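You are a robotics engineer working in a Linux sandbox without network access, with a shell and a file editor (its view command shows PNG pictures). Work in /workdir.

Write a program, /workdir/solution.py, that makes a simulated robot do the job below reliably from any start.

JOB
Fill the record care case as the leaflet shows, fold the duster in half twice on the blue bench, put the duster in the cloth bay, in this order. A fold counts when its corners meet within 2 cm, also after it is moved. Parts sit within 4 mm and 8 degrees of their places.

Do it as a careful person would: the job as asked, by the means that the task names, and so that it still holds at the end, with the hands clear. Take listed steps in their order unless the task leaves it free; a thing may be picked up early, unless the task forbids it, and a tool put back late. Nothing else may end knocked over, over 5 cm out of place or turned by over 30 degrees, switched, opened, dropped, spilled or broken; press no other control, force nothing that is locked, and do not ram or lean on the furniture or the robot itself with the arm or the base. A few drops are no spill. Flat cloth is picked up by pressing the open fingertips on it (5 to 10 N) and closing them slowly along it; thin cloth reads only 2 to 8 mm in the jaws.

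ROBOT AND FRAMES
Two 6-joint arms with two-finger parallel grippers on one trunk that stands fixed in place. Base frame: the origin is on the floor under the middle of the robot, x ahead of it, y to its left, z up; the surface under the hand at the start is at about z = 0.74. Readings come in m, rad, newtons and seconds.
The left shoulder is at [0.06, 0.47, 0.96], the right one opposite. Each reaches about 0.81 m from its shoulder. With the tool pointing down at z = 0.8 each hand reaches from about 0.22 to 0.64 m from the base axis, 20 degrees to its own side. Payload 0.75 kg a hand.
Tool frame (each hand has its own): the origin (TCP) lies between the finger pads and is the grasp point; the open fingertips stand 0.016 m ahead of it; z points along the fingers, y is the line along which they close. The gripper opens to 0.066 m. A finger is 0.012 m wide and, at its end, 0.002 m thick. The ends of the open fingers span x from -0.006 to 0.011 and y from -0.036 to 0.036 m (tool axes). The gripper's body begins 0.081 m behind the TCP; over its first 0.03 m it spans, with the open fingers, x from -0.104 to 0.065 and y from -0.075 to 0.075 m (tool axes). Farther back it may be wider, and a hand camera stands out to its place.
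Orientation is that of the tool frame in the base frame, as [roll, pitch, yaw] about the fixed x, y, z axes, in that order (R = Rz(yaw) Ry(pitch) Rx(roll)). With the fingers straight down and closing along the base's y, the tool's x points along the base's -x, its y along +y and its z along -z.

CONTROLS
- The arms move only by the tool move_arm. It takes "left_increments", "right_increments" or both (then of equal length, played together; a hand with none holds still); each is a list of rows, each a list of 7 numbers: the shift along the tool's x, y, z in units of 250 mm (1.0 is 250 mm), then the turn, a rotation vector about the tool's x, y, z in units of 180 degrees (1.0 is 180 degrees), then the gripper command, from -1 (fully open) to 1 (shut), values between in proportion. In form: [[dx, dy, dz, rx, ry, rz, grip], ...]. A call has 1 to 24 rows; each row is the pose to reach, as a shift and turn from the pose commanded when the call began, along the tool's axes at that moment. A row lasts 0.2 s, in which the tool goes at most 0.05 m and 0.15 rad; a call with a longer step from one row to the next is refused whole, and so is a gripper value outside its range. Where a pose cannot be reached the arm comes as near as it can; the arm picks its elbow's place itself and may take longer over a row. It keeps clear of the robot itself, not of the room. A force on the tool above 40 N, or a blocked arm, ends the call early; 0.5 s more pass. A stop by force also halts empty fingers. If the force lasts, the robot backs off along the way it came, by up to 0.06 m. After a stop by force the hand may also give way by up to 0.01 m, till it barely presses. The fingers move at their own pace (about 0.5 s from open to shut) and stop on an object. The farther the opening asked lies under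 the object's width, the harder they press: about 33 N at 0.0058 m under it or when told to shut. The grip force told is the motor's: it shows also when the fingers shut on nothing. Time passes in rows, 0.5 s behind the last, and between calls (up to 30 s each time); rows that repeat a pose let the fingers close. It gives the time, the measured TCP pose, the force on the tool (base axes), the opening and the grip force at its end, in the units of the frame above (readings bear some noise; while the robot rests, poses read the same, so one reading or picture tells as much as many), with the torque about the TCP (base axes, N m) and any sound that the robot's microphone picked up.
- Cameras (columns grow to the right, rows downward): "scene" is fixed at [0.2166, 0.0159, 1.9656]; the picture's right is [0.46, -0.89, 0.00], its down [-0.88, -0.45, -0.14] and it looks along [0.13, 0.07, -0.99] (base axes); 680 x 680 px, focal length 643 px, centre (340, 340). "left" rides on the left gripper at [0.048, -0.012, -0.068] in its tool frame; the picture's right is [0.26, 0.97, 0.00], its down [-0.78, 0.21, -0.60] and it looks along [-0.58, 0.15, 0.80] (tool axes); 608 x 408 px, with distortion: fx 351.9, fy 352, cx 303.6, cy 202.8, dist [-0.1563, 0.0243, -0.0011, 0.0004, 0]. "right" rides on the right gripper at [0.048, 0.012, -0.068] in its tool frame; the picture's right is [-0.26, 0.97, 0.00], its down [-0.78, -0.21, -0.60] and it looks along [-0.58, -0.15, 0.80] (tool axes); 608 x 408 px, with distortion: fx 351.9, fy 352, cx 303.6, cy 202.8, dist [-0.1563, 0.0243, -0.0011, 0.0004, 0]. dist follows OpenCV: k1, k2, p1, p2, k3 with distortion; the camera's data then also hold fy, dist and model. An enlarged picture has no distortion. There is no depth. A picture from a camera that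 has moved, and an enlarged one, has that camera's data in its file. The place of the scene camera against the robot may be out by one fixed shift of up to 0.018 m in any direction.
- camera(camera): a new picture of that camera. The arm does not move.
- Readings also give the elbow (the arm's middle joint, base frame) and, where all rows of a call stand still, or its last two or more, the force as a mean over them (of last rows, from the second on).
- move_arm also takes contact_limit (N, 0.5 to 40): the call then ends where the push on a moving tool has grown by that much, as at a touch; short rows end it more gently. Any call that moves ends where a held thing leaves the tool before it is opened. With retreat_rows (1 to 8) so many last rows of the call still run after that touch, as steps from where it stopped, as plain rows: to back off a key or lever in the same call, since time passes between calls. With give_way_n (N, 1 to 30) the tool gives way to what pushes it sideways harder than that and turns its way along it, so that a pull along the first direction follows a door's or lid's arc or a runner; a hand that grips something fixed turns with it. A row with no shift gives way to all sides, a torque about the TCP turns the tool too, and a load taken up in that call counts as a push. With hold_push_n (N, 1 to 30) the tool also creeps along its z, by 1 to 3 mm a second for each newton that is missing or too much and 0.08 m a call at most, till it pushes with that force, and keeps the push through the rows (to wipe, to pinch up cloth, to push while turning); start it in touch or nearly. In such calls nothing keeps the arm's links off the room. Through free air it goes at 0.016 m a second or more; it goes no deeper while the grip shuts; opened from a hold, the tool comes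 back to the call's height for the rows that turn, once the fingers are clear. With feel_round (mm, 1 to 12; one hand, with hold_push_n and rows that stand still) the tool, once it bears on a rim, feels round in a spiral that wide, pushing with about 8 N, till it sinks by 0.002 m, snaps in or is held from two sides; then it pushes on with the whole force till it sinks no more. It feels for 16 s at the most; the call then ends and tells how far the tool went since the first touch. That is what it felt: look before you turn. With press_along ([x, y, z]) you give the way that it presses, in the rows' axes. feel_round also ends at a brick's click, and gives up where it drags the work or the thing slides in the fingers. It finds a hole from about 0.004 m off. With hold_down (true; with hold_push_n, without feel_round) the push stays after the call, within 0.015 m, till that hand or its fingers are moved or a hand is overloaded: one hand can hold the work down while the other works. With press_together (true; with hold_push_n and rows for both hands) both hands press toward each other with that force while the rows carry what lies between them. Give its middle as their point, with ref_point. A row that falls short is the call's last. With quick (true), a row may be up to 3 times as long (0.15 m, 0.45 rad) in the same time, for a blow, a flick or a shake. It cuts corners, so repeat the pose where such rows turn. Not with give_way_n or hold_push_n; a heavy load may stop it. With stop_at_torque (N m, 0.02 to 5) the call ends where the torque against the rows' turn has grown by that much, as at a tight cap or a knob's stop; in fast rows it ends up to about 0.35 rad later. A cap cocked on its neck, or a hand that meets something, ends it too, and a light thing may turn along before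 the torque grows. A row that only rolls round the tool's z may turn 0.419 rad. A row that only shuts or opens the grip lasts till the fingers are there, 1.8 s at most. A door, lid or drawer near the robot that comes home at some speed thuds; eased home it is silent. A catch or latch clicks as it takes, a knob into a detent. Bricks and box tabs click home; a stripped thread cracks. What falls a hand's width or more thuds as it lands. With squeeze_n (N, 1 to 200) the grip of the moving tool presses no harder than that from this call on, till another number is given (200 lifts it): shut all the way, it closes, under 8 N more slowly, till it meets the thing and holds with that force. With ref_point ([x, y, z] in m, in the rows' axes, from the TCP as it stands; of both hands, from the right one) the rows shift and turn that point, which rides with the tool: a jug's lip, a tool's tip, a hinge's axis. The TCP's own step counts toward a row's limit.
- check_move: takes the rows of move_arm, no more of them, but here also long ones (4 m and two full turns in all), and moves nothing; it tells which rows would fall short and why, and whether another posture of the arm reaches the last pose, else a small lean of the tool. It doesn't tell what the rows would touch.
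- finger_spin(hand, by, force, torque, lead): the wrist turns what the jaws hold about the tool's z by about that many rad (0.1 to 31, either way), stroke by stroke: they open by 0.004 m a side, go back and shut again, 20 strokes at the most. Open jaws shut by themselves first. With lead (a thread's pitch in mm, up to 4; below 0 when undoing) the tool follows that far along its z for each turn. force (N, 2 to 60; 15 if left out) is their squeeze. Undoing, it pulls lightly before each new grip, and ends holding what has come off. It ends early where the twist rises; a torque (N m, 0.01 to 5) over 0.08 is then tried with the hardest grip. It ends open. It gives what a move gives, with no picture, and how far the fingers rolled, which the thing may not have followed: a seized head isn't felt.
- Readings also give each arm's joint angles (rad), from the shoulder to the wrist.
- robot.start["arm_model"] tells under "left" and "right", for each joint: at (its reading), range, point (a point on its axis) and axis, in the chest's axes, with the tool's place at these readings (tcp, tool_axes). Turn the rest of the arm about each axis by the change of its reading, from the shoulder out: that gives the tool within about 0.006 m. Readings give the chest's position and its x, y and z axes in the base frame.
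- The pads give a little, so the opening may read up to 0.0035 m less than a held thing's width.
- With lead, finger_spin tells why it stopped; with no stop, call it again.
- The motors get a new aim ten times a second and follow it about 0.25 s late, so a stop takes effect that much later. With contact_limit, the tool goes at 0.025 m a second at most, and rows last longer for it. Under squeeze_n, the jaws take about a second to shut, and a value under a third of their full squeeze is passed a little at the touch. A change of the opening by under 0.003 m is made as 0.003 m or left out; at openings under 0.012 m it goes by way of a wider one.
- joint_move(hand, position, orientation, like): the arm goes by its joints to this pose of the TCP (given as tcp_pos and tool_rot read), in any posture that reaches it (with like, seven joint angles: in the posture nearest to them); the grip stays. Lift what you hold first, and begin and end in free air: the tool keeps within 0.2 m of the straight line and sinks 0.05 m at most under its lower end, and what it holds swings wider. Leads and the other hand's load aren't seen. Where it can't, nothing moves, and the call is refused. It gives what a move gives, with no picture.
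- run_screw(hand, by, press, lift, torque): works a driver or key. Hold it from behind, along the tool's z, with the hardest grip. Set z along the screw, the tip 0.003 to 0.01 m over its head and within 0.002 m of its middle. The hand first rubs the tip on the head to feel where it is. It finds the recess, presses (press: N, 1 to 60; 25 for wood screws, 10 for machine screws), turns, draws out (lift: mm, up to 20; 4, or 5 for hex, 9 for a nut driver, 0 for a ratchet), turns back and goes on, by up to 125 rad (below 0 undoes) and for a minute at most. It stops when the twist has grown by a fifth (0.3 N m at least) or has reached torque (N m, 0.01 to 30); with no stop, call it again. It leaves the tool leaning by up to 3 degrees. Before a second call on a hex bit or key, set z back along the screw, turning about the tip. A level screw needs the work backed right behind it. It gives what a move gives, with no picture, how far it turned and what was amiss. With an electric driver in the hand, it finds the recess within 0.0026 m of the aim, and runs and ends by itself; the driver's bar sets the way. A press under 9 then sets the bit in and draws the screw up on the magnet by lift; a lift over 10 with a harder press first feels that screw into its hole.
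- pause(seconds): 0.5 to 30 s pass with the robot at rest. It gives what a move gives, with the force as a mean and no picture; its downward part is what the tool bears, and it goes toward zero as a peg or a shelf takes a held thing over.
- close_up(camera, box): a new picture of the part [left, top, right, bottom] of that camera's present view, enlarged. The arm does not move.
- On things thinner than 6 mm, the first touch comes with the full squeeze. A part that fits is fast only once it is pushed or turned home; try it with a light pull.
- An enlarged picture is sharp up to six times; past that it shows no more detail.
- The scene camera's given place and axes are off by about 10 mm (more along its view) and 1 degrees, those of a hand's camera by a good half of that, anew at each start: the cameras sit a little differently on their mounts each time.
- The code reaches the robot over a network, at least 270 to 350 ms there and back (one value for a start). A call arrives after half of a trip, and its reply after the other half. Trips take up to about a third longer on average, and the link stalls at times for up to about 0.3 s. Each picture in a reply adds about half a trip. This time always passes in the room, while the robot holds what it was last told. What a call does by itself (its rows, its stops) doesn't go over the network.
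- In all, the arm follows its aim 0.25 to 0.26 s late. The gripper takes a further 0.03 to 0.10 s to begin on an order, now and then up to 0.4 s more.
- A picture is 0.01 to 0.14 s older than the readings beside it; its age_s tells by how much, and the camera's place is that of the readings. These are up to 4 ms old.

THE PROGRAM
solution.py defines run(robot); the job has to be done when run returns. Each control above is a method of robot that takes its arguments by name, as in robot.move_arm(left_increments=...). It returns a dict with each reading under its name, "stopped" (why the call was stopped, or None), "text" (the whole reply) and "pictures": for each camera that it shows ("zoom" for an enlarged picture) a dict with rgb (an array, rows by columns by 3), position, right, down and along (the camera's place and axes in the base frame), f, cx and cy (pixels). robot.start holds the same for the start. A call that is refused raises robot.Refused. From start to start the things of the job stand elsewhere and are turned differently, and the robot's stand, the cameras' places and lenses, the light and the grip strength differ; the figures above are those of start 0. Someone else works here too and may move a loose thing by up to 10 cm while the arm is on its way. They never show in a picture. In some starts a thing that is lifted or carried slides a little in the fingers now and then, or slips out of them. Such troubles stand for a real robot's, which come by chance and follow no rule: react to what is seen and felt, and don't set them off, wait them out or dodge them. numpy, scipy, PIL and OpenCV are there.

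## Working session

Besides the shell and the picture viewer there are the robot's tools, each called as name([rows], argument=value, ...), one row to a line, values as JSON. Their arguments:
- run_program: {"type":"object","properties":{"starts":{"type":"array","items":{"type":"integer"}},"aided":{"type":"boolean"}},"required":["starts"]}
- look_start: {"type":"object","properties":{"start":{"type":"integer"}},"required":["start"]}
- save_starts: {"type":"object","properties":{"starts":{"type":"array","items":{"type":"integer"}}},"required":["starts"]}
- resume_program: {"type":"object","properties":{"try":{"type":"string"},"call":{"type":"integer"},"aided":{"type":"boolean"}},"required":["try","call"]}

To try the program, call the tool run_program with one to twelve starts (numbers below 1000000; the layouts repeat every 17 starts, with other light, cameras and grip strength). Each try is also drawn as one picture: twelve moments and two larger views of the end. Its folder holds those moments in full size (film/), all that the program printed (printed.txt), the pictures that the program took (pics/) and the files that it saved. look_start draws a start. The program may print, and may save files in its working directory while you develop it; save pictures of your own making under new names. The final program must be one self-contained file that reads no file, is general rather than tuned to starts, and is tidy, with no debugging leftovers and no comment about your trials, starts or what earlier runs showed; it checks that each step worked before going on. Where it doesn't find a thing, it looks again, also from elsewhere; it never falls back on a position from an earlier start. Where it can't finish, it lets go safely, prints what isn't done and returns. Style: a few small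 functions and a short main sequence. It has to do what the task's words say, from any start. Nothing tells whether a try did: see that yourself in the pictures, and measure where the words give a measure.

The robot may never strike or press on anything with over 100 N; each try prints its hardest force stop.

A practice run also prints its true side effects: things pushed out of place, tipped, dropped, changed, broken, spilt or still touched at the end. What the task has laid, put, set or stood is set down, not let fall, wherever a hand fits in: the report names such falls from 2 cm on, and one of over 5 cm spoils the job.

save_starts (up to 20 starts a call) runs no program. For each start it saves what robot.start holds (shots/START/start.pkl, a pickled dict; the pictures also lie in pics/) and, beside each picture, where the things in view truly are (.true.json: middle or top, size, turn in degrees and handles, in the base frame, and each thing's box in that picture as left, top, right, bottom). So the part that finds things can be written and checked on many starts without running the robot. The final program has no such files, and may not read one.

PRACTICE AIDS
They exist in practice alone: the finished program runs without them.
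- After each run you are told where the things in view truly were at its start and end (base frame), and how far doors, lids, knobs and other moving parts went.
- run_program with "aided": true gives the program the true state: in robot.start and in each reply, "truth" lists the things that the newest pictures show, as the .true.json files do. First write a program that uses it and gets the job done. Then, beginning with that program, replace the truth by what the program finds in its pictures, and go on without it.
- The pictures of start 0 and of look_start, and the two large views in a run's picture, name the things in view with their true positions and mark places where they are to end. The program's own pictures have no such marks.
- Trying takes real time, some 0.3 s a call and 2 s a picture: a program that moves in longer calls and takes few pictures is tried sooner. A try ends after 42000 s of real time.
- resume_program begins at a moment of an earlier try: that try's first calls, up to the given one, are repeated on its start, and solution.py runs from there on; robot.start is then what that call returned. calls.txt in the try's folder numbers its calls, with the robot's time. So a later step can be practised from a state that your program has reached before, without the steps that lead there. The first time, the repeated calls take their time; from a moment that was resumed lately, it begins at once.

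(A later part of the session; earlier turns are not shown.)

```bash
cd /workdir && cat src/10_geometry.py src/20_vision.py
```

```text
"""Fill the record care case, fold the duster twice and lay it in the cloth bay.

All poses are 4x4 matrices in one room frame: that of the scene camera, levelled on the case.
The case also serves as the target on which both arms are calibrated.
"""
from collections import namedtuple
from contextlib import suppress
from copy import copy
from functools import cache
from itertools import product

import cv2
import numpy as np
from scipy.optimize import least_squares
from scipy.spatial import ConvexHull
from scipy.spatial.transform import Rotation

BENCH = 0.74


class Unfinished(Exception):
    """A step of the job could not be done."""


class Retry(Exception):
    """Things are not as they were seen, or an arm was stopped; the step begins anew with a fresh look."""


# ---------------------------------------------------------------- geometry

def pose(shift=(0, 0, 0), turn=(0, 0, 0)):
    T = np.eye(4)
    T[:3, :3] = cv2.Rodrigues(np.array(turn, float))[0]
    T[:3, 3] = shift
    return T


def flat(x, y, z, yaw=0.0):
    return pose((x, y, z), (0, 0, yaw))


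def inv(T):
    U = np.eye(4)
    U[:3, :3] = T[:3, :3].T
    U[:3, 3] = -U[:3, :3] @ T[:3, 3]
    return U


def apply(T, points):
    return np.asarray(points) @ T[:3, :3].T + T[:3, 3]


def twist(T):
    """Shift and rotation vector of a pose."""
    return np.r_[T[:3, 3], Rotation.from_matrix(T[:3, :3]).as_rotvec()]


def bearing(v):
    return np.arctan2(v[1], v[0])


def heading(T):
    return bearing(T[:, 0])


def raised(T, height):
    return pose((0, 0, height)) @ T


def blend(A, B, share):
    step = share * twist(inv(A) @ B)
    return A @ pose(step[:3], step[3:])


def tool(point, yaw, tilt=0.0):
    """Tool pose with the fingers down, leaning by tilt toward the heading yaw; they close across it."""
    return pose(point, (0, 0, yaw)) @ pose(turn=(0, np.pi - tilt, 0))


def unit(v):
    return v / (np.linalg.norm(v, axis=-1, keepdims=True) + 1e-12)


def lift(points, z):
    return np.c_[points, np.broadcast_to(z, len(points))]


def grid(*axes):
    return np.stack(np.meshgrid(*axes, indexing="ij"), -1).reshape(-1, len(axes))


def outside(core, radius, points):
    """Signed distance in the plane from a rectangle of half size core, grown by radius."""
    d = np.abs(points[..., :2]) - core
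    return np.linalg.norm(np.maximum(d, 0), axis=-1) + np.minimum(d.max(-1), 0) - radius


def outline(core, radius, spacing):
    """Points round that grown rectangle, and their outward normals."""
    points, normals = [], []
    if radius > 0:
        count = 4 * int(np.ceil(radius * np.pi / 2 / spacing))
        angle = (np.arange(count) + 0.5) * 2 * np.pi / count
        normals.append(np.c_[np.cos(angle), np.sin(angle)])
        points.append(np.sign(normals[0]) * core + radius * normals[0])
    for axis, sign in product((0, 1), (-1, 1)):
        count = int(2 * core[1 - axis] / spacing)
        along = ((np.arange(count) + 0.5) / max(count, 1) * 2 - 1) * core[1 - axis]
        normals.append(np.tile(sign * np.eye(2)[axis], (count, 1)))
        points.append(normals[-1] * (core[axis] + radius) + np.outer(along, np.eye(2)[1 - axis]))
    return np.vstack(points), np.vstack(normals)


# ---------------------------------------------------------------- pictures

class View:
    """A picture with its lens and its camera's pose: as told, and as corrected (T)."""

    def __init__(self, picture):
        self.rgb = picture["rgb"]
        self.smooth = cv2.GaussianBlur(self.rgb.astype(np.float32), (0, 0), 0.8)
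        self.focal = np.array([picture["f"], picture.get("fy", picture["f"])])
        self.centre = np.array([picture["cx"], picture["cy"]]) - 0.5
        self.dist = np.array(picture.get("dist", np.zeros(5)), float)
        axes = np.column_stack([picture[k] for k in ("right", "down", "along")])
        self.told = self.T = pose(picture["position"], Rotation.from_matrix(axes).as_rotvec())
        self.hidden = np.zeros(self.rgb.shape[:2], np.uint8)

    def project(self, points):
        d = (points - self.T[:3, 3]) @ self.T[:3, :3]
        depth = np.maximum(d[..., 2], 1e-3)
        x, y = d[..., 0] / depth, d[..., 1] / depth
        k1, k2, p1, p2, k3 = self.dist
        r2 = np.minimum(x * x + y * y, 2.0)
        gain = 1 + r2 * (k1 + r2 * (k2 + r2 * k3))
        bent = [x * gain + 2 * p1 * x * y + p2 * (r2 + 2 * x * x), y * gain + 2 * p2 * x * y + p1 * (r2 + 2 * y * y)]
        return np.stack(bent, -1) * self.focal + self.centre

    def shows(self, pixels, margin=3):
        height, width = self.hidden.shape
        u, v = np.moveaxis(np.clip(pixels, 0, (width - 1, height - 1)).astype(int), -1, 0)
        return (u >= margin) & (u < width - margin) & (v >= margin) & (v < height - margin) & (self.hidden[v, u] == 0)

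    def colours(self, pixels):
        """Colours at a table of pixels (rows x columns x 2)."""
        return cv2.remap(self.smooth, pixels.astype(np.float32), None, cv2.INTER_LINEAR, borderMode=cv2.BORDER_REPLICATE)

    def tints(self, pixels):
        """Those colours as PAINTS has them; the bench is the bluest large thing in view."""
        sample = self.smooth[::8, ::8].reshape(-1, 3) + 8
        blue = sample[:, 2] / sample[:, 0]
        bench = np.median(sample[blue >= np.quantile(blue, 0.7)], axis=0)
        return np.log((self.colours(pixels) + 8) / bench) @ np.array([[3, 0, 1], [-3, -3, 1], [0, 3, 1]]) / 3

    def top_view(self, xs, ys, z):
        """The picture as a map of the plane at height z, and where it is known."""
        pixels = self.project(lift(grid(xs, ys), z)).reshape(len(xs), len(ys), 2)
        return self.colours(pixels), self.shows(pixels)


def edge_pixels(view, edges, T):
    """Those edge points of a model at T that the view can see, with their pixels and normals there."""
    points, tangents = edges(apply(inv(T), view.T[:3, 3]))
    pixels = view.project(apply(T, points))
    along = unit(view.project(apply(T, points + 1e-4 * tangents)) - pixels)
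    seen = view.shows(pixels)
    return points[seen], pixels[seen], along[seen] @ [[0, -1], [1, 0]]


def find_edges(view, pixels, normals, span, signed):
    """Offset and strength of the sharpest step in colour (signed: rise in red) along each normal."""
    steps = np.arange(-span - 1, span + 1.01, 0.5)
    line = pixels[:, None] + steps[:, None] * normals[:, None]
    side = (normals @ [[0, 1], [-1, 0]])[:, None]
    profile = sum(view.colours(line + k * side) for k in (-1, 0, 1)) / 3
    rise = profile[:, 2:] - profile[:, :-2]
    rise = rise[..., 0] if signed else np.linalg.norm(rise, axis=-1) / 1.5
    peak = (rise[:, 1:-1] >= rise[:, :-2]) & (rise[:, 1:-1] >= rise[:, 2:])
    merit = peak * np.sqrt(np.maximum(rise[:, 1:-1], 0)) * np.exp(-0.7 * (steps[2:-2] / span) ** 2)
    best = merit.argmax(1)
    a, b, c = (rise[np.arange(len(best)), best + k] for k in range(3))
    offset = steps[best + 2] + 0.25 * np.clip((a - c) / np.minimum(a - 2 * b + c, -1e-6), -1, 1)
    return offset, np.where(merit.max(1) > 0, b, 0)


def align(view, edges, T, sigma, spans, signed=False):
    """Move a model from T, about as far as sigma allows, till its edges lie on those of the picture.

    Gives the pose, the share of its edges that were found there, and the pose's information matrix.
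    """
    start, prior, share, information = T, np.diag(1 / np.square(sigma)), 0.0, np.zeros((6, 6))
    for span in spans:
        points, pixels, normals = edge_pixels(view, edges, T)
        if len(points) < 25:
            return T, 0.0, information
        offset, strength = find_edges(view, pixels, normals, span, signed)
        moved = [view.project(apply(T @ pose(d[:3], d[3:]), points)) for d in 1e-6 * np.eye(6)]
        J = ((np.array(moved) - pixels) * normals).sum(-1).T / 1e-6
        drift, step = twist(inv(start) @ T), np.zeros(6)
        for scale in span / np.array([1.5, 2.5, 4, 4]):
            weight = np.clip((strength - 1.5) / 6, 0, 1) / (1 + ((offset - J @ step) / scale) ** 2) / scale ** 2
            information = J.T @ (weight[:, None] * J) / 4
            step = np.linalg.solve(information + prior, J.T @ (weight * offset) / 4 - prior @ drift)
        T = T @ pose(step[:3], step[3:])
        share = np.mean((np.abs(offset - J @ step) < span / 2) & (strength > 3))
    return T, share, information


# ---------------------------------------------------------------- the case

FLOOR, FOAM, RIM = 0.006, 0.018, 0.030
DEPTH = FOAM - FLOOR
CASE = np.array([0.1025, 0.185])
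TRAY = (0.0, -0.098), (0.0965, 0.081), 0.0
BAY = (0.0, 0.084), (0.0965, 0.095), 0.0
POCKETS = {  # middle, half size and radius, in the order of the leaflet
    "bubble level": ((0.0, -0.158), (0, 0), 0.015),
    "single adapter": ((0.0, -0.109), (0, 0), 0.020),
    "record weight": ((0.0, -0.049), (0, 0), 0.026),
    "spare stylus pod": ((-0.066, -0.154), (0.016, 0.016), 0.0),
    "record brush": ((-0.066, -0.070), (0.017, 0.047), 0.0),
    "stylus fluid bottle": ((0.066, -0.102), (0, 0), 0.013),
    "stylus brush": ((0.066, -0.154), (0, 0), 0.010),
    "wash bottle": ((0.066, -0.046), (0, 0), 0.018),
}


def within(shape, points):
    middle, core, radius = shape
    return -outside(core, radius, points[..., :2] - middle)


def case_edges(eye):
    """The edges of the case that can be seen from eye, each directed with its lighter side to the left."""
    found = []

    def depth(shape, points, z):
        return within(shape, eye + (points - eye) * (z - eye[2]) / (points[:, 2:] - eye[2]))

    def add(points, lighter, seen):
        found.append((points[seen], lift(lighter[seen] @ [[0, -1], [1, 0]], 0)))

    for pocket in POCKETS.values():
        points, out = outline(pocket[1], pocket[2], 0.003)
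        top, bottom = lift(points + pocket[0], FOAM), lift(points + pocket[0], FLOOR)
        add(top, -out, (depth(pocket, top, FLOOR) > 0.001) & (depth(TRAY, top, RIM) > 0.001))
        add(top, out, (depth(pocket, top, FLOOR) < -0.003) & (depth(TRAY, top, RIM) > 0.001))
        add(bottom, -out, (depth(pocket, bottom, FOAM) > 0.001) & (depth(TRAY, bottom, RIM) > 0.001))
    points, out = outline(CASE, 0, 0.006)
    add(lift(points, RIM), -out, ((eye[:2] - points) * out).sum(1) < -0.005)
    points, out = outline(TRAY[1], 0, 0.006)
    facing = ((eye[:2] - points - TRAY[0]) * out).sum(1)
    add(lift(points + TRAY[0], RIM), out, facing > 0.005)
    add(lift(points + TRAY[0], FOAM), out, facing < -0.005)
    return tuple(np.vstack(part) for part in zip(*found))


def match_case(view, around, span, yaws):
    """Where a map of the case's light wood best matches the view, within span of a point."""
    cell, half = 0.004, 0.22
    ticks = np.arange(-span - half, span + half, cell)
    colours, known = view.top_view(around[0] + ticks, around[1] + ticks, BENCH + FOAM)
    wood = np.clip((colours[..., 0] - 0.75 * colours[..., 2]) / np.median(view.smooth[..., 1]), 0.25, 0.6)
    wood = np.where(known, wood - 0.4, 0).astype(np.float32)
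    inner, best = np.arange(-half, half, cell), (-np.inf,)
    for yaw in yaws:
        points = apply(flat(0, 0, 0, -yaw), lift(grid(inner, inner), 0))
        light = (within(TRAY, points) < 0) | np.any([within(p, points) > 0.001 for p in POCKETS.values()], axis=0)
        edge = outside(CASE, 0, points)
        model = np.where(edge < 0, np.where(within(BAY, points) > 0.01, 0.3, 2.0 * light - 1), -1.0 * (edge < 0.012))
        scores = cv2.matchTemplate(wood, model.reshape(len(inner), -1).astype(np.float32), cv2.TM_CCORR)
        _, score, _, (column, row) = cv2.minMaxLoc(scores)
        if score > best[0]:
            best = score, flat(around[0] + ticks[row] + half, around[1] + ticks[column] + half, BENCH, yaw)
    return best[1]


def fit_case(view, guess, sigma=(0.02, 0.02, 0.02, 0.05, 0.05, 0.1), spans=(12, 9, 6, 4, 2.5, 1.5, 1.5)):
    return align(view, case_edges, guess, sigma, spans, signed=True)
```

```bash
cd /workdir && cat src/25_parts.py src/30_arm.py
```

```text
# ---------------------------------------------------------------- the parts

PAINTS = {  # against the bench, in logarithms: red over green, blue over green, brightness
    "green": (-0.44, -0.75, -0.5), "lime": (0.06, -1.09, 0.3), "steel": (0.01, 0.0, -0.35), "bevel": (0.15, -0.15, 0.2),
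    "satin": (0.15, -0.15, 0.46), "black": (0.16, -0.15, -0.75), "gold": (0.41, -1.2, -0.3), "bronze": (0.24, -0.8, -0.7),
    "white": (0.16, -0.19, 0.25), "red": (1.08, -0.2, -0.26), "velvet": (0.5, -0.13, -0.67), "wood": (0.47, -0.37, -0.42),
    "amber": (0.55, -0.45, -0.69), "yellow": (0.31, -0.89, -0.3), "orange": (0.76, -0.74, -0.43), "blue": (-0.31, 0.22, -0.17),
    "paper": (0.2, -0.27, 0.6),
}


class Part:
    """A rectangle of half size core, grown by a radius that changes with height.

    The profile runs from the foot to the top as (radius, height, paint up to there), in mm like core.
    The fingers hold it between the two heights of band; load is its weight in newtons.
    """

    def __init__(self, name, core, band, profile, load=0.3):
        self.name, self.core, self.band, self.load = name, np.array(core) / 1000, np.array(band) / 1000, load
        steps = np.array([(0, 0)] + [p[:2] for p in profile]) / 1000
        self.radii, self.heights = steps[:, 0], steps[:, 1] + 1e-7 * np.arange(len(steps))
        self.height, self.round = self.heights[-1], not self.core.any()
        self.long = core[0] > core[1]
        self.middle = np.array([0, 0, self.height / 2])
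        self.symmetry = 24 if self.round else 4 if core[0] == core[1] else 2
        self.width = 2 * (self.core[1] + self.radius(self.band[1] - 0.003))
        self.size = np.hypot(*self.core) + self.radii.max()
        rings, paints = [steps[0]], []
        for start, end, (_, _, paint) in zip(steps, steps[1:], profile):
            count = int(np.linalg.norm(end - start) / 0.003) + 1
            rings += list(np.linspace(start, end, count + 1)[1:])
            paints += [paint] * count
        turns = (np.arange(48 if self.round else 16) + 0.5) * np.pi / (24 if self.round else 8)
        slants = np.c_[np.cos(turns), np.sin(turns)]
        sides, across = outline(self.core, 0, 0.003)
        points, normals = np.vstack([sides, np.sign(slants) * self.core]), np.vstack([across, slants])
        order = np.argsort(np.arctan2(*(points + 0.001 * normals).T[::-1]))
        points, normals = points[order], normals[order]
        self.mesh = np.array([lift(points + r * (normals if r >= 0 else points / self.core[1]), z) for r, z in rings])
        self.paints = np.array(paints)

    def sunk(self):
        """What shows of it in its pocket."""
        shown, first = copy(self), np.argmax(self.mesh[:, 0, 2] >= DEPTH)
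        shown.mesh, shown.paints = self.mesh[first:], self.paints[first:]
        return shown

    def radius(self, z):
        return np.interp(z, self.heights, self.radii)

    def distance(self, points):
        """About how far points lie outside of it."""
        z = points[..., 2]
        radius = self.radius(np.clip(z, 0.001, self.height - 0.001))
        return np.maximum(outside(self.core, radius, points), np.maximum(-z, z - self.height))

    def unhidden(self, points, eye):
        rays = points[:, None] + unit(eye - points)[:, None] * np.geomspace(0.0012, 0.08, 14)[:, None]
        inside = (outside(self.core, self.radius(rays[..., 2]), rays) < -0.0003) & (rays[..., 2] < self.height - 0.0003)
        return ~(inside & (rays[..., 2] > 0)).any(1)

    def faces(self, eye):
        """For each face of the mesh, the area that it shows to the eye; below zero where it faces away."""
        beside = np.roll(self.mesh, -1, 1)
        normals = np.cross(beside[1:] - self.mesh[:-1], self.mesh[1:] - beside[:-1]) / 2
        return (unit(eye - self.mesh[:-1]) * normals).sum(-1)

    def edges(self, eye):
        """Its outline and the borders between its paints, as far as the eye sees them."""
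        mesh, front = self.mesh, self.faces(eye) > -1e-10
        level = (front[1:] != front[:-1]) | (front[1:] & (self.paints[1:] != self.paints[:-1])[:, None])
        upright = front != np.roll(front, 1, 1)
        start = np.vstack([mesh[1:-1][level], mesh[:-1][upright]])
        end = np.vstack([np.roll(mesh, -1, 1)[1:-1][level], mesh[1:][upright]])
        seen = self.unhidden((start + end) / 2, eye) & (np.linalg.norm(end - start, axis=1) > 0.0005)
        return (start + end)[seen] / 2, unit(end - start)[seen]

    def spots(self, eye, count):
        """Points spread evenly over what the eye sees of it, and their paints."""
        middles = ((self.mesh[:-1] + np.roll(self.mesh, -1, 1)[1:]) / 2).reshape(-1, 3)
        area = np.cumsum(np.maximum(self.faces(eye).ravel(), 0) * self.unhidden(middles, eye))
        chosen = np.searchsorted(area, (np.arange(count) + 0.5) / count * area[-1])
        return middles[chosen], self.paints[chosen // self.mesh.shape[1]]

    def halo(self, eye):
        """Points that the eye sees just beside it."""
        turns, points = np.linspace(0, 2 * np.pi, 16, endpoint=False), self.mesh.reshape(-1, 3)
        aside = np.c_[np.cos(turns), np.sin(turns)] @ np.linalg.svd([eye - self.middle])[2][1:]
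        return points[(points @ aside.T).argmax(0)] + 0.004 * aside

    def stances(self, upright):
        """The ways it can rest on a level surface, with its middle over the origin."""
        tips = [(0, 0, 0)] if upright else [(np.pi / 2, 0, 0), (np.pi, 0, 0)] + [(0, np.pi / 2, 0)] * self.long
        for tip in tips:
            T = pose(turn=tip) @ pose(-self.middle)
            T = raised(T, -apply(T, self.mesh)[..., 2].min())
            span = 2 * np.pi if abs(T[2, 2]) < 0.5 else 2 * np.pi / self.symmetry
            yield from (flat(0, 0, 0, yaw) @ T for yaw in np.arange(0, span, np.pi / 12))


PARTS = [  # in the order of the leaflet
    Part("bubble level", (0, 0), (13, 25), [
        (14, 0, "green"), (14, 25, "green"), (13, 26, "green"), (11, 26.1, "green"), (0, 26.2, "lime")]),
    Part("single adapter", (0, 0), (10.5, 20), [
        (19, 0, "steel"), (19, 20.3, "steel"), (11, 27.6, "bevel"), (3.6, 27.6, "satin"), (0, 27.6, "black")]),
    Part("record weight", (0, 0), (29, 44), [
        (24.9, 0, "bronze"), (24.9, 20.4, "bronze"), (23.6, 21.6, "gold"), (11, 24.2, "gold"), (11, 35.3, "gold"),
        (13.2, 35.3, "gold"), (14, 36.1, "gold"), (14, 42.8, "gold"), (12.8, 44, "gold"), (0, 44, "gold")], load=4.6),
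    Part("spare stylus pod", (13.5, 13.5), (13, 30), [
        (0.7, 0, "white"), (1.5, 0.8, "white"), (1.5, 19.8, "white"), (1.2, 20.6, "red"), (1.2, 30.9, "red"),
        (0.3, 31.8, "red"), (-13, 31.8, "red")]),
    Part("record brush", (42, 12), (13, 26), [
        (3.4, 0, "velvet"), (4.2, 0.8, "velvet"), (4.2, 5.5, "velvet"), (3, 7.5, "velvet"), (4, 10.3, "wood"),
        (4, 25.6, "wood"), (2.9, 28.5, "wood"), (0, 29.6, "wood"), (-11.5, 29.6, "wood")]),
    Part("stylus fluid bottle", (0, 0), (18, 36), [
        (12, 0, "amber"), (12, 15.4, "amber"), (12, 34, "yellow"), (12, 36.1, "amber"), (7.9, 44.8, "amber"),
        (7.9, 61.1, "black"), (7.1, 61.9, "black"), (0, 61.9, "black")]),
    Part("stylus brush", (0, 0), (13, 30), [
        (9, 0, "orange"), (9, 29.6, "orange"), (6, 35.6, "orange"), (5, 35.6, "orange"), (5, 41.7, "black"),
        (4.3, 42.4, "black"), (0, 42.4, "black")]),
    Part("wash bottle", (0, 0), (42, 65), [
        (17, 0, "blue"), (17, 18.7, "blue"), (17, 55.7, "white"), (17, 65.3, "blue"), (9.5, 74.5, "blue"),
        (8.5, 79.4, "blue"), (9.6, 79.4, "white"), (9.6, 94.8, "white"), (8.6, 95.8, "white"), (0, 95.8, "white")]),
]


def resemblance(view, part, T, shifts=np.zeros((1, 3))):
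    """How well the view shows the part's paints, and others beside them, for each shift of T."""
    eye = apply(inv(T), view.T[:3, 3])
    spots, paints = part.spots(eye, 80)
    pixels = view.project(apply(T, np.vstack([spots, part.halo(eye)])) + shifts[:, None])
    tints, seen = view.tints(pixels), view.shows(pixels)
    own = likeness(tints[:, :80], np.array([PAINTS[paint] for paint in paints])) * seen[:, :80]
    beside = np.max([likeness(tints[:, 80:], PAINTS[paint]) for paint in set(part.paints) - {"steel", "black"}], axis=0)
    return own.sum(1) / np.maximum(seen[:, :80].sum(1), 40) - 0.5 * beside.mean(1)


def likeness(tints, paint):
    spread = (0.1, 0.18, 0.45) + np.abs(paint) * (0.14, 0.14, 0)
    return 1 / (1 + (((tints - paint) / spread) ** 2).sum(-1) ** 2)


def support(case, point):
    """Height of what a part would stand on at this point."""
    local = apply(inv(case), point)
    if outside(CASE, 0, local) > 0:
        return BENCH
    return BENCH + (FLOOR if max(within(shape, local) for shape in (BAY, *POCKETS.values())) > 0 else FOAM)


def search_part(view, part, case, free, upright):
    """Poses at which the view resembles the part, on the free bench or in the case, the best first."""
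    cell, found = 0.004, []
    xs, ys = case[0, 3] + np.arange(-0.25, 0.5, cell), case[1, 3] + np.arange(-0.5, 0.6, cell)
    points = lift(grid(xs, ys), BENCH + part.height / 2)
    pixels = view.project(points).reshape(len(xs), len(ys), 2)
    tints = view.tints(pixels)
    paint = np.max([likeness(tints, PAINTS[paint]) for paint in set(part.paints) - {"steel", "black", "white"}], axis=0)
    paint, blur = paint * view.shows(pixels), part.width / cell / 3
    peaks = (cv2.GaussianBlur(paint, (0, 0), blur) - cv2.GaussianBlur(paint, (0, 0), 3 * blur)).ravel() * free(points)
    shifts = lift(grid(*[np.arange(-1, 1.01, 0.125) * (0.012 + part.height / 4)] * 2), 0)
    for _ in range(8 if upright else 4):
        point = points[peaks.argmax()]
        peaks[np.linalg.norm(points - point, axis=1) < 0.03] = -1
        for stance in part.stances(upright):
            T = flat(point[0], point[1], support(case, point)) @ stance
            scores = resemblance(view, part, T, shifts) * free(point + shifts)
            found.append((scores.max(), pose(shifts[scores.argmax()]) @ T))
    return [T for score, T in sorted(found, key=lambda pair: -pair[0])[:6] if score > 0.25]


def fit_part(view, part, T, shift, tilt=1e-5, rise=1e-5):
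    """Refine a part's pose, known to within shift, tilt and rise; also gives how sure that match is."""
    span = shift * view.focal[0] / np.linalg.norm(apply(T, part.middle) - view.T[:3, 3])
    spread = np.array([shift, shift, rise, tilt, tilt, 0.2])
    level = pose(apply(T, part.middle))
    posed = inv(level) @ T

    def edges(eye):
        points, tangents = part.edges(apply(inv(posed), eye))
        return apply(posed, points), tangents @ posed[:3, :3].T

    if part.round and abs(T[2, 2]) > 0.7:
        spread[5] = 1e-5
    level, share, _ = align(view, edges, level, spread, np.geomspace(np.clip(1.5 * span, 4, 40), 2, 7))
    return level @ posed, share + resemblance(view, part, level @ posed)[0]

# ---------------------------------------------------------------- the arms

UPPER, FORE, HAND, CRANK = np.hypot(0.05955, 0.3), 0.3, 0.1997, np.arctan2(0.05955, 0.3)
OPEN = 0.066
SAFE = BENCH + 0.16
MOUNTS = {"left": pose((0.0476, -0.0125, -0.0677), (-0.5435, -0.4178, 1.2642)),
          "right": pose((0.0475, 0.0125, -0.0668), (-0.4484, -0.5820, 1.7592))}
ERROR_SIGMA = np.repeat([0.015, 0.05, 0.02, 0.02, 0.004, 0.007], 3)


def forward(q):
    """Tool pose from the shoulder for six joint angles."""
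    upper = pose(turn=(0, 0, q[0])) @ pose(turn=(0, q[1] + CRANK, 0)) @ pose((0, 0, UPPER), (0, q[2] - CRANK, 0))
    return upper @ pose((0, 0, FORE), (0, 0, q[3])) @ pose(turn=(0, q[4], 0)) @ pose((0, 0, HAND), (0, 0, q[5]))


def backward(T):
    """Joint angles for a tool pose from the shoulder; the elbow stays a little bent where it is out of reach."""
    wrist = T[:3, 3] - HAND * T[:3, 2]
    bend = np.arccos(np.clip((wrist @ wrist - UPPER ** 2 - FORE ** 2) / (2 * UPPER * FORE), -1, 0.96))
    waist = np.arctan2(wrist[1], wrist[0])
    lean = np.arctan2(np.hypot(*wrist[:2]), wrist[2]) - np.arctan2(FORE * np.sin(bend), UPPER + FORE * np.cos(bend))
    M = (pose(turn=(0, 0, waist)) @ pose(turn=(0, lean + bend, 0))).T @ T
    return np.array([waist, lean - CRANK, bend + CRANK, np.arctan2(M[1, 2], M[0, 2]),
                     np.arccos(np.clip(M[2, 2], -1, 1)), np.arctan2(M[2, 1], -M[2, 0])])


def moments(q, load):
    """Torque on the shoulder from the arm and its load, and on the elbow and the wrist from the load alone."""
    elbow = UPPER * np.sin(q[1] + CRANK)
    wrist, reach = elbow + FORE * np.sin(q[1] + q[2]), np.hypot(*forward(q)[:2, 3])
    return np.array([0, 8 * elbow + 7.9 * wrist + (3.4 + load) * reach, load * (reach - elbow), 0, load * (reach - wrist), 0])


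def friction_lead(q, direction, load):
    """How far the joints' aim has to lie from q to hold them there (direction 0) or to move them on (+-1)."""
    torque = moments(q, load)
    sag = (0, 0, 5, 0, 0, 0) + torque * (0, 3.7, 3, 0, 10, 0)
    band = (3, 12.5, 7.5, 1.5, 4.5, 2.5) + torque * (0, 1.2, 0.5, 0, 2, 0)
    return (band * direction - sag) / 1000


def sweep(start, end, pace=1.0):
    """A path on which all joints turn evenly."""
    count = int(np.abs((end - start) / (0.07, 0.1, 0.13, 0.12, 0.12, 0.12)).max() / pace) + 1
    return [start + (end - start) * (k + 1) / count for k in range(count)]


def finger_corners(opening, side):
    """Corners of the wedge that holds one finger, in the tool frame."""
    tip = grid((-0.006, 0.011), (0, 0.003), (0.016,))
    root = grid((-0.031, 0.035), (0, 0.032), (-0.052,))
    return (np.vstack([tip, root]) + (0, opening / 2, 0)) * (1, side, 1)


class Arm:
    """One arm, moved and read in the room frame."""

    def __init__(self, robot, side):
        self.robot, self.side = robot, side
        self.shoulder = pose(np.add(robot.start["arm_model"][side]["point"][1], robot.start["chest position"]))
        self.errors = np.zeros(18)  # joint offsets, then shift and turn of the arm's foot and of its camera
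        self.trim = np.zeros(6)  # what the joints need on top of their lead, as learnt at the present spot
        self.grip, self.load = OPEN, 0.0
        self.read(robot.start)
        self.aim = self.told

    def read(self, reply):
        turn = Rotation.from_euler("xyz", reply[self.side + "_tool_rot"]).as_rotvec()
        self.told = pose(reply[self.side + "_tcp_pos"], turn)
        self.opening = reply[self.side + "_opening"]
        self.force = np.array(reply[self.side + "_force"])

    @property
    def q(self):
        return backward(inv(self.shoulder) @ self.told)

    @property
    def T(self):
        return self.place(self.q)

    def place(self, q):
        return self.shoulder @ pose(self.errors[6:9], self.errors[9:12]) @ forward(q + self.errors[:6])

    def joints(self, T):
        return backward(inv(self.shoulder @ pose(self.errors[6:9], self.errors[9:12])) @ T) - self.errors[:6]

    def reaches(self, T):
        q = self.joints(T)
        return abs(q[0]) < 1.5 and -0.6 < q[1] < 1.19 and 0.55 < q[2] < 2.65 and abs(q[3]) < 1.7 and 0.3 < q[4] < 2.1 and abs(q[5]) < 2.9

    def eye(self, told):
        """True pose of the hand camera from the pose told with a picture."""
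        mount = MOUNTS[self.side]
        q = backward(inv(self.shoulder) @ told @ inv(mount))
        return self.place(q) @ pose(self.errors[12:15], self.errors[15:]) @ mount

    def look(self):
        view = View(self.robot.camera(camera=self.side)["pictures"][self.side])
        self.told = view.told @ inv(MOUNTS[self.side])
        view.T = self.eye(view.told)
        for side in (-1, 1):
            corners = finger_corners(self.opening, side)
            share = np.linspace(0, 1, 8)[:, None, None, None]
            points = (corners[:4, None] * (1 - share) + corners[None, 4:] * share).reshape(-1, 3)
            pixels = view.project(apply(self.T, points)).astype(np.int32)
            cv2.fillConvexPoly(view.hidden, cv2.convexHull(pixels), 1)
        return view

    def jump(self, T):
        """Go through free air by the robot's own planning, which also sets the aim anew."""
        self.aim = self.shoulder @ forward(self.joints(T))
        angles = Rotation.from_matrix(self.aim[:3, :3]).as_euler("xyz")
        check([self], self.robot.joint_move(hand=self.side, position=self.aim[:3, 3].tolist(), orientation=angles.tolist()))

    def row(self, aim):
        return [*(twist(inv(self.aim) @ aim) / np.repeat([0.25, np.pi], 3)).tolist(), float(1 - 2 * self.grip / OPEN)]

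    def lead(self, q, direction):
        return q + friction_lead(q, direction, self.load) + self.trim

    def leads(self, path, rest):
        """Joint aims that lead each joint along a path against its friction; at rest the lead is taken off."""
        steps = np.diff([self.q] + path, axis=0)
        steps += 0.3 * (path[-1] - self.q) * (len(path) < 9)
        aims = [self.lead(q, np.clip(step / 0.0008, -1, 1)) for q, step in zip(path, steps)]
        return aims + [aims[-1]] * 2 + [self.lead(path[-1], 0)] if rest else aims

    def follow(self, path, rest=True):
        play({self: self.leads(path, rest)})

    def line(self, start, goal, step):
        gap = twist(inv(start) @ goal)
        count = int(max(np.linalg.norm(gap[:3]) / step, np.linalg.norm(gap[3:]) / 0.11)) + 1
        return [self.joints(blend(start, goal, (k + 1) / count)) for k in range(count)]

    def move(self, *goals, step=0.03, rest=True):
        """Go straight from pose to pose."""
        self.follow([q for leg in zip((self.T, *goals), goals) for q in self.line(*leg, step)], rest)

    def lower(self, start, goal, step=0.002):
        """Come from start to goal in one steady move, as small corrections stick and jump; gives what it is off."""
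        self.follow(self.line(self.T, start, 0.008) + self.line(start, goal, step))
        return (self.T - goal)[:3, 3]

    def settle(self, start, goal, tolerance, tries=3):
        """Come down like that through free air, learning the joints' friction, till it ends near enough."""
        for _ in range(tries):
            off = self.lower(start, goal, 0.003)
            self.trim = self.trim + np.clip(0.6 * (self.joints(goal) - self.q), -0.006, 0.006)
            if np.linalg.norm(off * (1, 1, 0.6)) < tolerance:
                return

    def swing(self, goal):
        """Go to a pose high above the bench by turning all joints evenly."""
        self.follow(sweep(self.q, self.joints(goal)))

    def stay(self, grips, **options):
        """Keep the aim while the jaws go through these openings."""
        self.grip = grips[-1]
        rows = [[0.0] * 6 + [float(1 - 2 * grip / OPEN)] for grip in grips]
        check([self], self.robot.move_arm(**{self.side + "_increments": rows}, **options))

    def parking(self):
        out = np.sign(self.shoulder[1, 3])
        return tool(self.shoulder[:3, 3] + (0.2, 0.24 * out, 0.04), 0.6 * out)


def check(arms, reply):
    """Take the readings of a call. One that ended early leaves the arms resting where they got to."""
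    for arm in arms:
        arm.read(reply)
    if reply["stopped"] or "out of reach" in reply["text"]:
        for arm in arms:
            arm.aim = arm.shoulder @ forward(arm.lead(arm.q, 0))
        raise Retry(reply["stopped"] or "out of reach")


def play(aims):
    """Play each arm's list of joint aims as rows, all in step."""
    rows = {arm: [arm.aim] for arm in aims}
    for angles in zip(*aims.values()):
        legs = {arm: (rows[arm][-1], arm.shoulder @ forward(q)) for arm, q in zip(aims, angles)}
        steps = np.array([twist(inv(start) @ end) for start, end in legs.values()]).reshape(-1, 2, 3)
        count = int((np.linalg.norm(steps, axis=-1) / (0.047, 0.14)).max()) + 1
        for arm, leg in legs.items():
            rows[arm] += [blend(*leg, (k + 1) / count) for k in range(count)]
    for first in range(1, max(map(len, rows.values()), default=0), 24):
        batch = {arm: poses[first:first + 24] for arm, poses in rows.items()}
        check(batch, arm.robot.move_arm(**{arm.side + "_increments": [arm.row(T) for T in batch[arm]] for arm in batch}))
        for arm in batch:
            arm.aim = batch[arm][-1]


def viewpoints(arm, case, count):
    """Poses from which the hand camera sees the case, as unlike in their joint angles as can be."""
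    mount, options = MOUNTS[arm.side][:3, 3], []
    middle, sight = apply(case, (0, -0.07, FOAM)), unit(np.array([-0.42, mount[1], 0.9]))
    for yaw, tilt, roll in product(np.radians(np.arange(-120, 121, 10)), np.arange(-0.45, 0.7, 0.18), (-0.35, 0, 0.35)):
        turned = tool((0, 0, 0), yaw, tilt) @ pose(turn=roll * sight)
        for distance in np.arange(0.22, 0.8, 0.06):
            T = pose(middle - apply(turned, mount + distance * sight)) @ turned
            if 0.25 < T[0, 3] < middle[0] + 0.1 and SAFE < T[2, 3] < SAFE + 0.2 and arm.reaches(T):
                options.append((distance + 0.1 * abs(tilt + 0.2), T))
    if len(options) < count:
        raise Unfinished("the %s hand has no view of the case" % arm.side)
    options.sort(key=lambda option: option[0])
    poses = [T for cost, T in options if cost < options[0][0] + 0.18]
    angles, chosen = np.array([arm.joints(T) for T in poses]) * (2, 3, 2, 1.5, 1.5, 0.6), [0]
    while len(chosen) < count:
        chosen.append(np.linalg.norm(angles[:, None] - angles[chosen], axis=-1).min(1).argmax())
    order = [chosen.pop(0)]
    while chosen:
        order.append(chosen.pop(np.linalg.norm(angles[chosen] - angles[order[-1]], axis=1).argmin()))
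    return [poses[k] for k in order]


def solve_errors(arm, case, sightings):
    """Set the arm's errors to those that best explain how its camera saw the case."""
    def misfit(errors):
        arm.errors = errors
        gaps = [root @ twist(inv(arm.eye(told) @ seen) @ case) for told, seen, root in sightings]
        return np.r_[np.ravel(gaps), errors / ERROR_SIGMA]

    arm.errors = least_squares(misfit, arm.errors, loss="soft_l1", f_scale=3, x_scale=ERROR_SIGMA, max_nfev=12).x


def sight_case(view, guess):
    """The case as the camera sees it, with the weight of that sighting; None if it is not found."""
    seen, share, information = fit_case(view, guess)
    if share < 0.7:
        return None
    spread = np.linalg.inv(information + np.eye(6)) + np.diag(np.repeat([1.5e-4, 4e-4], 3) ** 2)
    return view.told, inv(view.T) @ seen, np.linalg.cholesky(np.linalg.inv(spread)).T


def calibrate(arm, case, count=8):
    """Find the arm's errors from pictures of the case."""
    views, sightings = [], []
    for T in viewpoints(arm, case, count):
        arm.swing(T)
        views.append(arm.look())
        guess = case if len(sightings) > 2 else match_case(views[-1], case[:2, 3], 0.09, heading(case) + np.arange(-0.2, 0.21, 0.05))
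        sightings += filter(None, [sight_case(views[-1], guess)])
        if sightings:
            solve_errors(arm, case, sightings)
    for view in views:
        view.T = arm.eye(view.told)
    sightings = list(filter(None, [sight_case(view, case) for view in views]))
    if len(sightings) < 5:
        raise Unfinished("the %s hand's camera did not find the case" % arm.side)
    solve_errors(arm, case, sightings)
```

```bash
cd /workdir && cat src/35_scene.py src/40_plan.py
```

```text
# ---------------------------------------------------------------- what stands where

SURE, LIKELY = 1.1, 0.85  # least match for a part to count as seen: anywhere, and where it is expected
UPRIGHT = np.cos(np.radians(8))


def hide(view, points, hidden=1):
    """Mark what lies in and just round these points' outline as not seen, or as seen."""
    pixels = np.clip(view.project(points.reshape(-1, 3)), -3000, 3000).astype(np.int32)
    hull = cv2.convexHull(pixels)
    cv2.fillConvexPoly(view.hidden, hull, hidden)
    cv2.polylines(view.hidden, [hull], True, hidden, 5 if hidden else 13)


def without(view, places):
    """A copy of the view in which these parts are blanked out."""
    other = copy(view)
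    other.hidden = view.hidden.copy()
    for part, T in places.items():
        hide(other, apply(T, part.mesh))
    return other


class Scene:
    """The case, the parts and the leaflet, as the fixed camera shows them once it is levelled on the case."""

    def __init__(self, robot):
        self.robot, self.places = robot, {}
        self.whole = View(robot.camera(camera="scene")["pictures"]["scene"])
        guess = match_case(self.whole, (0.45, -0.1), 0.45, np.radians(np.arange(-180, 180, 4)))
        view = self.zoom(guess[:3, 3], 0.23)
        seen, share, _ = fit_case(view, guess, sigma=(0.02, 0.02, 0.02, 0.02, 0.02, 0.1))
        if share < 0.6:
            raise Unfinished("the case was not found")
        self.case = flat(seen[0, 3], seen[1, 3], BENCH, heading(seen))
        self.whole.T = self.case @ inv(seen) @ view.T

    def zoom(self, point, half):
        """An enlarged picture of what lies within half of a point."""
        size = np.array(self.whole.rgb.shape[1::-1])
        reach = min(half * self.whole.focal[0] / np.linalg.norm(point - self.whole.T[:3, 3]), size.min() / 2 - 2)
        middle = np.clip(self.whole.project(np.asarray(point)), reach, size - reach)
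        box = np.r_[middle - reach, middle + reach].round().astype(int).tolist()
        view = View(self.robot.close_up(camera="scene", box=box)["pictures"]["zoom"])
        view.T = self.whole.T
        return view

    def pocket(self, part):
        return self.case @ flat(*POCKETS[part.name][0], FLOOR, np.pi / 2)

    def seated(self, part):
        if part not in self.places:
            return False
        off = inv(self.pocket(part)) @ self.places[part]
        return np.linalg.norm(off[:3, 3]) < 0.0035 and off[2, 2] > UPRIGHT and (part.round or np.cos(part.symmetry * heading(off)) > 0.85)

    def find_case(self, view):
        """Follow the case if it has been moved, with the parts in it."""
        planar, before = (0.01, 0.01, 1e-5, 1e-5, 1e-5, 0.05), self.case
        case, share, _ = fit_case(without(view, self.places), before, planar, (6, 4, 2.5, 1.5))
        if share < 0.6:
            guess = match_case(view, before[:2, 3], 0.16, heading(before) + np.radians(np.arange(-60, 61, 3)))
            case, share, _ = fit_case(view, guess, planar)
        if share < 0.4:
            raise Unfinished("the case was not found")
        self.case = case
        for part, T in self.places.items():
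            if support(before, T[:3, 3]) > BENCH:
                self.places[part] = case @ inv(before) @ T

    def find_leaflet(self, view):
        """The outline of the leaflet on the bench: the largest patch of paper beyond the case."""
        cell, self.leaflet = 0.004, None
        xs, ys = np.arange(0.3, 1.0, cell), self.case[1, 3] + np.arange(-0.6, 0.6, cell)
        points = lift(grid(xs, ys), BENCH)
        pixels = view.project(points).reshape(len(xs), len(ys), 2)
        tints = view.tints(pixels)
        paper = (tints[..., 2] > 0.25) & (np.abs(tints[..., :2] - (0.2, -0.25)) < (0.1, 0.15)).all(-1) & view.shows(pixels)
        paper &= (outside(CASE, 0.04, apply(inv(self.case), points)) > 0).reshape(paper.shape)
        paper = cv2.morphologyEx(paper.astype(np.uint8), cv2.MORPH_CLOSE, np.ones((3, 3)))
        cv2.drawContours(paper, cv2.findContours(paper, cv2.RETR_EXTERNAL, cv2.CHAIN_APPROX_NONE)[0], -1, 1, -1)
        paper = cv2.morphologyEx(paper, cv2.MORPH_OPEN, cv2.getStructuringElement(cv2.MORPH_ELLIPSE, (13, 13)))
        patches = cv2.findContours(paper, cv2.RETR_EXTERNAL, cv2.CHAIN_APPROX_NONE)[0]
        if patches:
            self.leaflet = ConvexHull(max(patches, key=cv2.contourArea)[:, 0, ::-1] * cell + (xs[0], ys[0])).equations

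    def find_bare(self, view):
        """Spots with nothing but blue bench round them."""
        cell = 0.004
        xs, ys = np.arange(0.2, 0.75, cell), self.case[1, 3] + np.arange(-0.5, 0.5, cell)
        points = lift(grid(xs, ys), BENCH).reshape(len(xs), len(ys), 3)
        pixels = view.project(points)
        blue = (np.abs(view.tints(pixels)) < (0.08, 0.08, 0.4)).all(-1) & view.shows(pixels)
        blue = cv2.erode(blue.astype(np.uint8), np.ones((21, 21)), borderValue=0)
        self.bare = points[::6, ::6][blue[::6, ::6] > 0]

    def off_leaflet(self, points):
        return np.ones(len(points)) if self.leaflet is None else (lift(points[:, :2], 1) @ self.leaflet.T).max(1)

    def find_part(self, view, part):
        """Its pose, looked for where it was, then upright elsewhere, then toppled; None if it is not seen."""
        others = {other: T for other, T in self.places.items() if other is not part}

        def free(points):
            gaps = [np.linalg.norm(points[:, :2] - apply(T, other.middle)[:2], axis=1) - 0.015 for other, T in others.items()]
            return np.min(gaps + [self.off_leaflet(points)], axis=0) > 0

        def fit(T):
            sunk = T[2, 2] > UPRIGHT and within(TRAY, apply(inv(self.case), T[:3, 3])) > 0 and T[2, 3] < BENCH + FOAM - 0.003
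            return fit_part(view, part.sunk() if sunk else part, T, 0.003 if sunk else 0.006)

        fits = [fit(self.places[part])] if part in self.places else []
        for upright in (True, False):
            if not any(match > SURE for _, match in fits):
                fits += map(fit, search_part(view, part, self.case, free, upright))
        T, match = max(fits, key=lambda pair: pair[1], default=(None, 0))
        expected = part in self.places and np.linalg.norm((T - self.places[part])[:3, 3]) < 0.008
        return T if match > (LIKELY if expected else SURE) else None

    def find_parts(self, view, parts):
        """Note where these parts are; gives those that the view does not show."""
        missing = []
        for part in parts:
            T = self.find_part(view, part)
            if T is None:
                missing.append(part)
            else:
                self.places[part] = T
        return missing

    def clearance(self, points, ignore=()):
        """The least distance from these points to the case's walls, the leaflet and the parts."""
        local = apply(inv(self.case), points)
        walls = np.max([outside(CASE, 0, local), within(TRAY, local), within(BAY, local), local[:, 2] - RIM], axis=0)
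        gaps = [walls.min(), (self.off_leaflet(points) + 0.3 * local[:, 2]).min() - 0.008]
        return min(gaps + [part.distance(apply(inv(T), points)).min() for part, T in self.places.items() if part not in ignore])


# ---------------------------------------------------------------- planning a move

EASE = 0.003  # how far each finger opens to let go
PAD = np.array([0.0025, 0, 0.016])  # between the fingertips
BODY = np.vstack([  # the undersides of the rail, the motor and the camera, in the tool frame
    grid(np.linspace(-0.03, 0.034, 7), np.linspace(-0.075, 0.075, 15), [-0.065]),
    grid(np.linspace(-0.105, -0.04, 7), np.linspace(-0.075, 0.075, 15), [-0.081]),
    grid([-0.105, 0.065], np.linspace(-0.075, 0.075, 15), [-0.081, -0.11]),
    grid([0.045, 0.056, 0.067], np.linspace(-0.025, 0.025, 5), [-0.066])])


@cache
def hand_points(opening):
    """Points all over the gripper, in the tool frame."""
    points = [BODY]
    for share in np.linspace(0, 1, 11) ** 1.3:
        half = np.array([0.0085 + 0.0215 * share, 0.0015 + 0.0125 * share])
        ring = np.vstack([outline(half, 0, 0.007)[0], grid((-1, 1), (-1, 1)) * half]) + (PAD[0], opening / 2 + half[1])
        points += [lift(ring * (1, side), PAD[2] - 0.061 * share) for side in (-1, 1)]
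    return np.vstack(points)


def hand_room(scene, T, opening, part):
    """How far the gripper at T stays from everything but this part."""
    points = apply(T, hand_points(round(opening, 3)))
    return min(scene.clearance(points, [part]), points[:len(BODY), 2].min() - BENCH - FLOOR)


def crowding(room):
    return np.inf if room < 0.0015 else 60 * max(0.009 - room, 0) + 2 * max(0.03 - room, 0)


def strain(arm, T):
    """How awkward it is for the arm to work at T and above it."""
    if not (arm.reaches(T) and arm.reaches(raised(T, 0.05))):
        return np.inf
    q = arm.joints(T)
    return 0.1 * q[3] ** 2 + 0.02 * q[5] ** 2 + max(0.95 - q[2], 0) + max(0.7 - q[2], 0) + max(0.6 - q[4], 0)


def effort(arm, T, part):
    """How hard it is for the shoulder to lift the part at T."""
    torque = moments(arm.joints(T) + arm.errors[:6], part.load)[1]
    return np.inf if torque > 11.2 else max(torque - 10.2, 0)


Grasp = namedtuple("Grasp", "cost arm T opening held")  # held: the part in the tool frame once the jaws are shut
Move = namedtuple("Move", "cost part grasp goal put")  # put: the step that takes it to its goal


def grasp_pose(part, place, yaw, tilt, along, low):
    """Tool pose with the fingertips no lower than low over the part's foot."""
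    touch = min(0.008, (part.band[1] - low) / 2)
    height = low + touch * np.cos(tilt) + 0.0085 * abs(np.sin(tilt))
    return tool(apply(place, (along, 0, height)), yaw, tilt) @ pose((0, 0, touch) - PAD)


def grasps(scene, arms, part, direct):
    """The ways to take a part where it stands, the best first. As they shut, the jaws turn it by the skew."""
    place, found = scene.places[part], []
    alongs = (0, -0.014, 0.014, -0.027, 0.027) if part.long else (0,)
    skews = (0,) if part.round else (0, -0.15, 0.15) if direct else (0, -0.15, 0.15, -0.3, 0.3, -0.45, 0.45)
    low = part.band[0] if direct or part.band[0] > 0.015 else part.band[0] - 0.005
    for arm, turn, along, skew in product(arms, range(part.symmetry), alongs, skews):
        yaw, known = heading(place) + 2 * np.pi * turn / part.symmetry, len(found)
        for tilt in np.arange(0, 0.5 if direct else 0.92, 0.06):
            T = grasp_pose(part, place, yaw + skew, tilt, along, low)
            cost = strain(arm, T) + tilt + 1.2 * abs(skew) + 10 * abs(along)
            for gap in (0.009, 0.0055) if cost < np.inf and len(found) < known + 6 else ():
                opening = min(part.width / np.cos(skew) + 0.035 * abs(np.tan(skew)) + 2 * gap, OPEN)
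                room = hand_room(scene, T, opening, part)
                if room > 0.003:
                    held = inv(grasp_pose(part, place, yaw, tilt, along, low)) @ place
                    found.append(Grasp(cost + crowding(room) + 40 * (0.009 - gap), arm, T, opening, held))
    return sorted(found, key=lambda grasp: grasp.cost)


def best_move(scene, part, options, goals, limit, put):
    """The best grasp and pose to set the part down at, below a limit of cost; goals are pairs of cost and pose."""
    best = Move(limit, part, None, None, put)
    options = [grasp._replace(cost=grasp.cost + effort(grasp.arm, grasp.T, part)) for grasp in options[:40]]
    for grasp, (cost, goal) in product(options, goals):
        cost += grasp.cost
        if cost < best.cost and np.linalg.norm(goal[:2, 3] - grasp.arm.shoulder[:2, 3]) < 0.76:
            T = goal @ inv(grasp.held)
            cost += strain(grasp.arm, T) + effort(grasp.arm, T, part)
            cost += crowding(hand_room(scene, T, part.width + 2 * EASE, part)) if cost < best.cost else 0
            best = Move(cost, part, grasp, goal, put) if cost < best.cost else best
    return best


def best_drag(scene, part, options):
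    """The best way to slide a part that is too heavy to lift where it stands toward the arm."""
    place, best = scene.places[part], Move(-0.008, part, None, None, drag)
    body = apply(place, part.mesh[:, ::3].reshape(-1, 3))
    for grasp, angle in product(options[:24], np.arange(-1.2, 1.21, 0.15)):
        inward = np.r_[grasp.arm.shoulder[:2, 3] - place[:2, 3], 0]
        awkward = 0.005 * grasp.cost + 0.02 * max(1 - grasp.arm.joints(grasp.T)[2], 0)
        for length in np.arange(0.01, 0.2, 0.01):
            shift = pose(apply(flat(0, 0, 0, angle), length * unit(inward)))
            room = min(hand_room(scene, shift @ grasp.T, part.width + 2 * EASE, part), scene.clearance(apply(shift, body), [part]) - 0.004)
            if room < 0.006 or not grasp.arm.reaches(shift @ grasp.T):
                break
            awkward = max(awkward, 0.012 - room)
            cost = awkward + 0.05 * length + max(np.linalg.norm(inward - shift[:3, 3]), 0.56) - np.linalg.norm(inward)
            best = Move(cost, part, grasp, shift @ place, drag) if cost < best.cost else best
    return best


def turned(place, count):
    return [place @ flat(0, 0, 0, 2 * np.pi * k / count) for k in range(count)]


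def resting_places(scene, arms, part):
    """Free places in the bay and on the bench, cheapest where the arm next to the pockets can take the part well."""
    shoulder = min((arm.shoulder[:2, 3] for arm in arms), key=lambda s: np.linalg.norm(s - scene.pocket(part)[:2, 3]))
    bay = apply(scene.case, lift(grid(*[np.linspace(-0.054, 0.054, 5)] * 2) + BAY[0], FLOOR))
    spots, in_bay = [], within(BAY, apply(inv(scene.case), scene.places[part][:3, 3])) > 0
    for spot in scene.bare if in_bay else np.vstack([bay, scene.bare]):
        room = scene.clearance(spot[None] + (0, 0, 0.005), [part]) - part.size
        far = np.linalg.norm(spot[:2] - shoulder)
        way = np.linalg.norm(spot[:2] - scene.places[part][:2, 3])
        if room > 0.012 and way > 0.04 and 0.33 < far < 0.65:
            spots.append((8 * max(0.05 - room, 0) + 6 * max(far - 0.54, 0) + way + 0.3 * (spot[2] > BENCH), spot))
    return [(cost, T) for cost, spot in sorted(spots, key=lambda spot: spot[0]) for T in turned(pose(spot), 18)]


def in_the_way(scene, arms, part):
    """The loose part that stands most in the way: of the best grasp on this one, or else in the bay."""
    alone = copy(scene)
    alone.places = {other: T for other, T in scene.places.items() if other is part or scene.seated(other)}
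    options, others = grasps(alone, arms, part, False), set(scene.places) - set(alone.places)
    if not (options and others):
        raise Unfinished("the %s is out of reach" % part.name)
    needed = apply(scene.case, [(*BAY[0], RIM)]) if grasps(scene, arms, part, False) else apply(options[0].T, hand_points(OPEN))
    return min(others, key=lambda other: other.distance(apply(inv(scene.places[other]), needed)).min())


def plan_move(scene, arms, part):
    """The next move: the part to its pocket, else to a better place, else one that is in its way to another place."""
    pockets = [(0, T) for T in turned(scene.pocket(part), part.symmetry)]
    direct = best_move(scene, part, grasps(scene, arms, part, True), pockets, np.inf, insert)
    for _ in range(3):
        if direct.cost < 1.0:
            return direct
        options = grasps(scene, arms, part, False)
        moves = [best_drag(scene, part, options)] if part.load > 2 and support(scene.case, scene.places[part][:3, 3]) == BENCH else []
        moves += [best_move(scene, part, options, resting_places(scene, arms, part), direct.cost - 0.5, set_down), direct]
        for move in moves:
            if move.grasp:
                return move
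        part = in_the_way(scene, arms, part)
    raise Unfinished("there is no room for the hand at the %s" % part.name)
```

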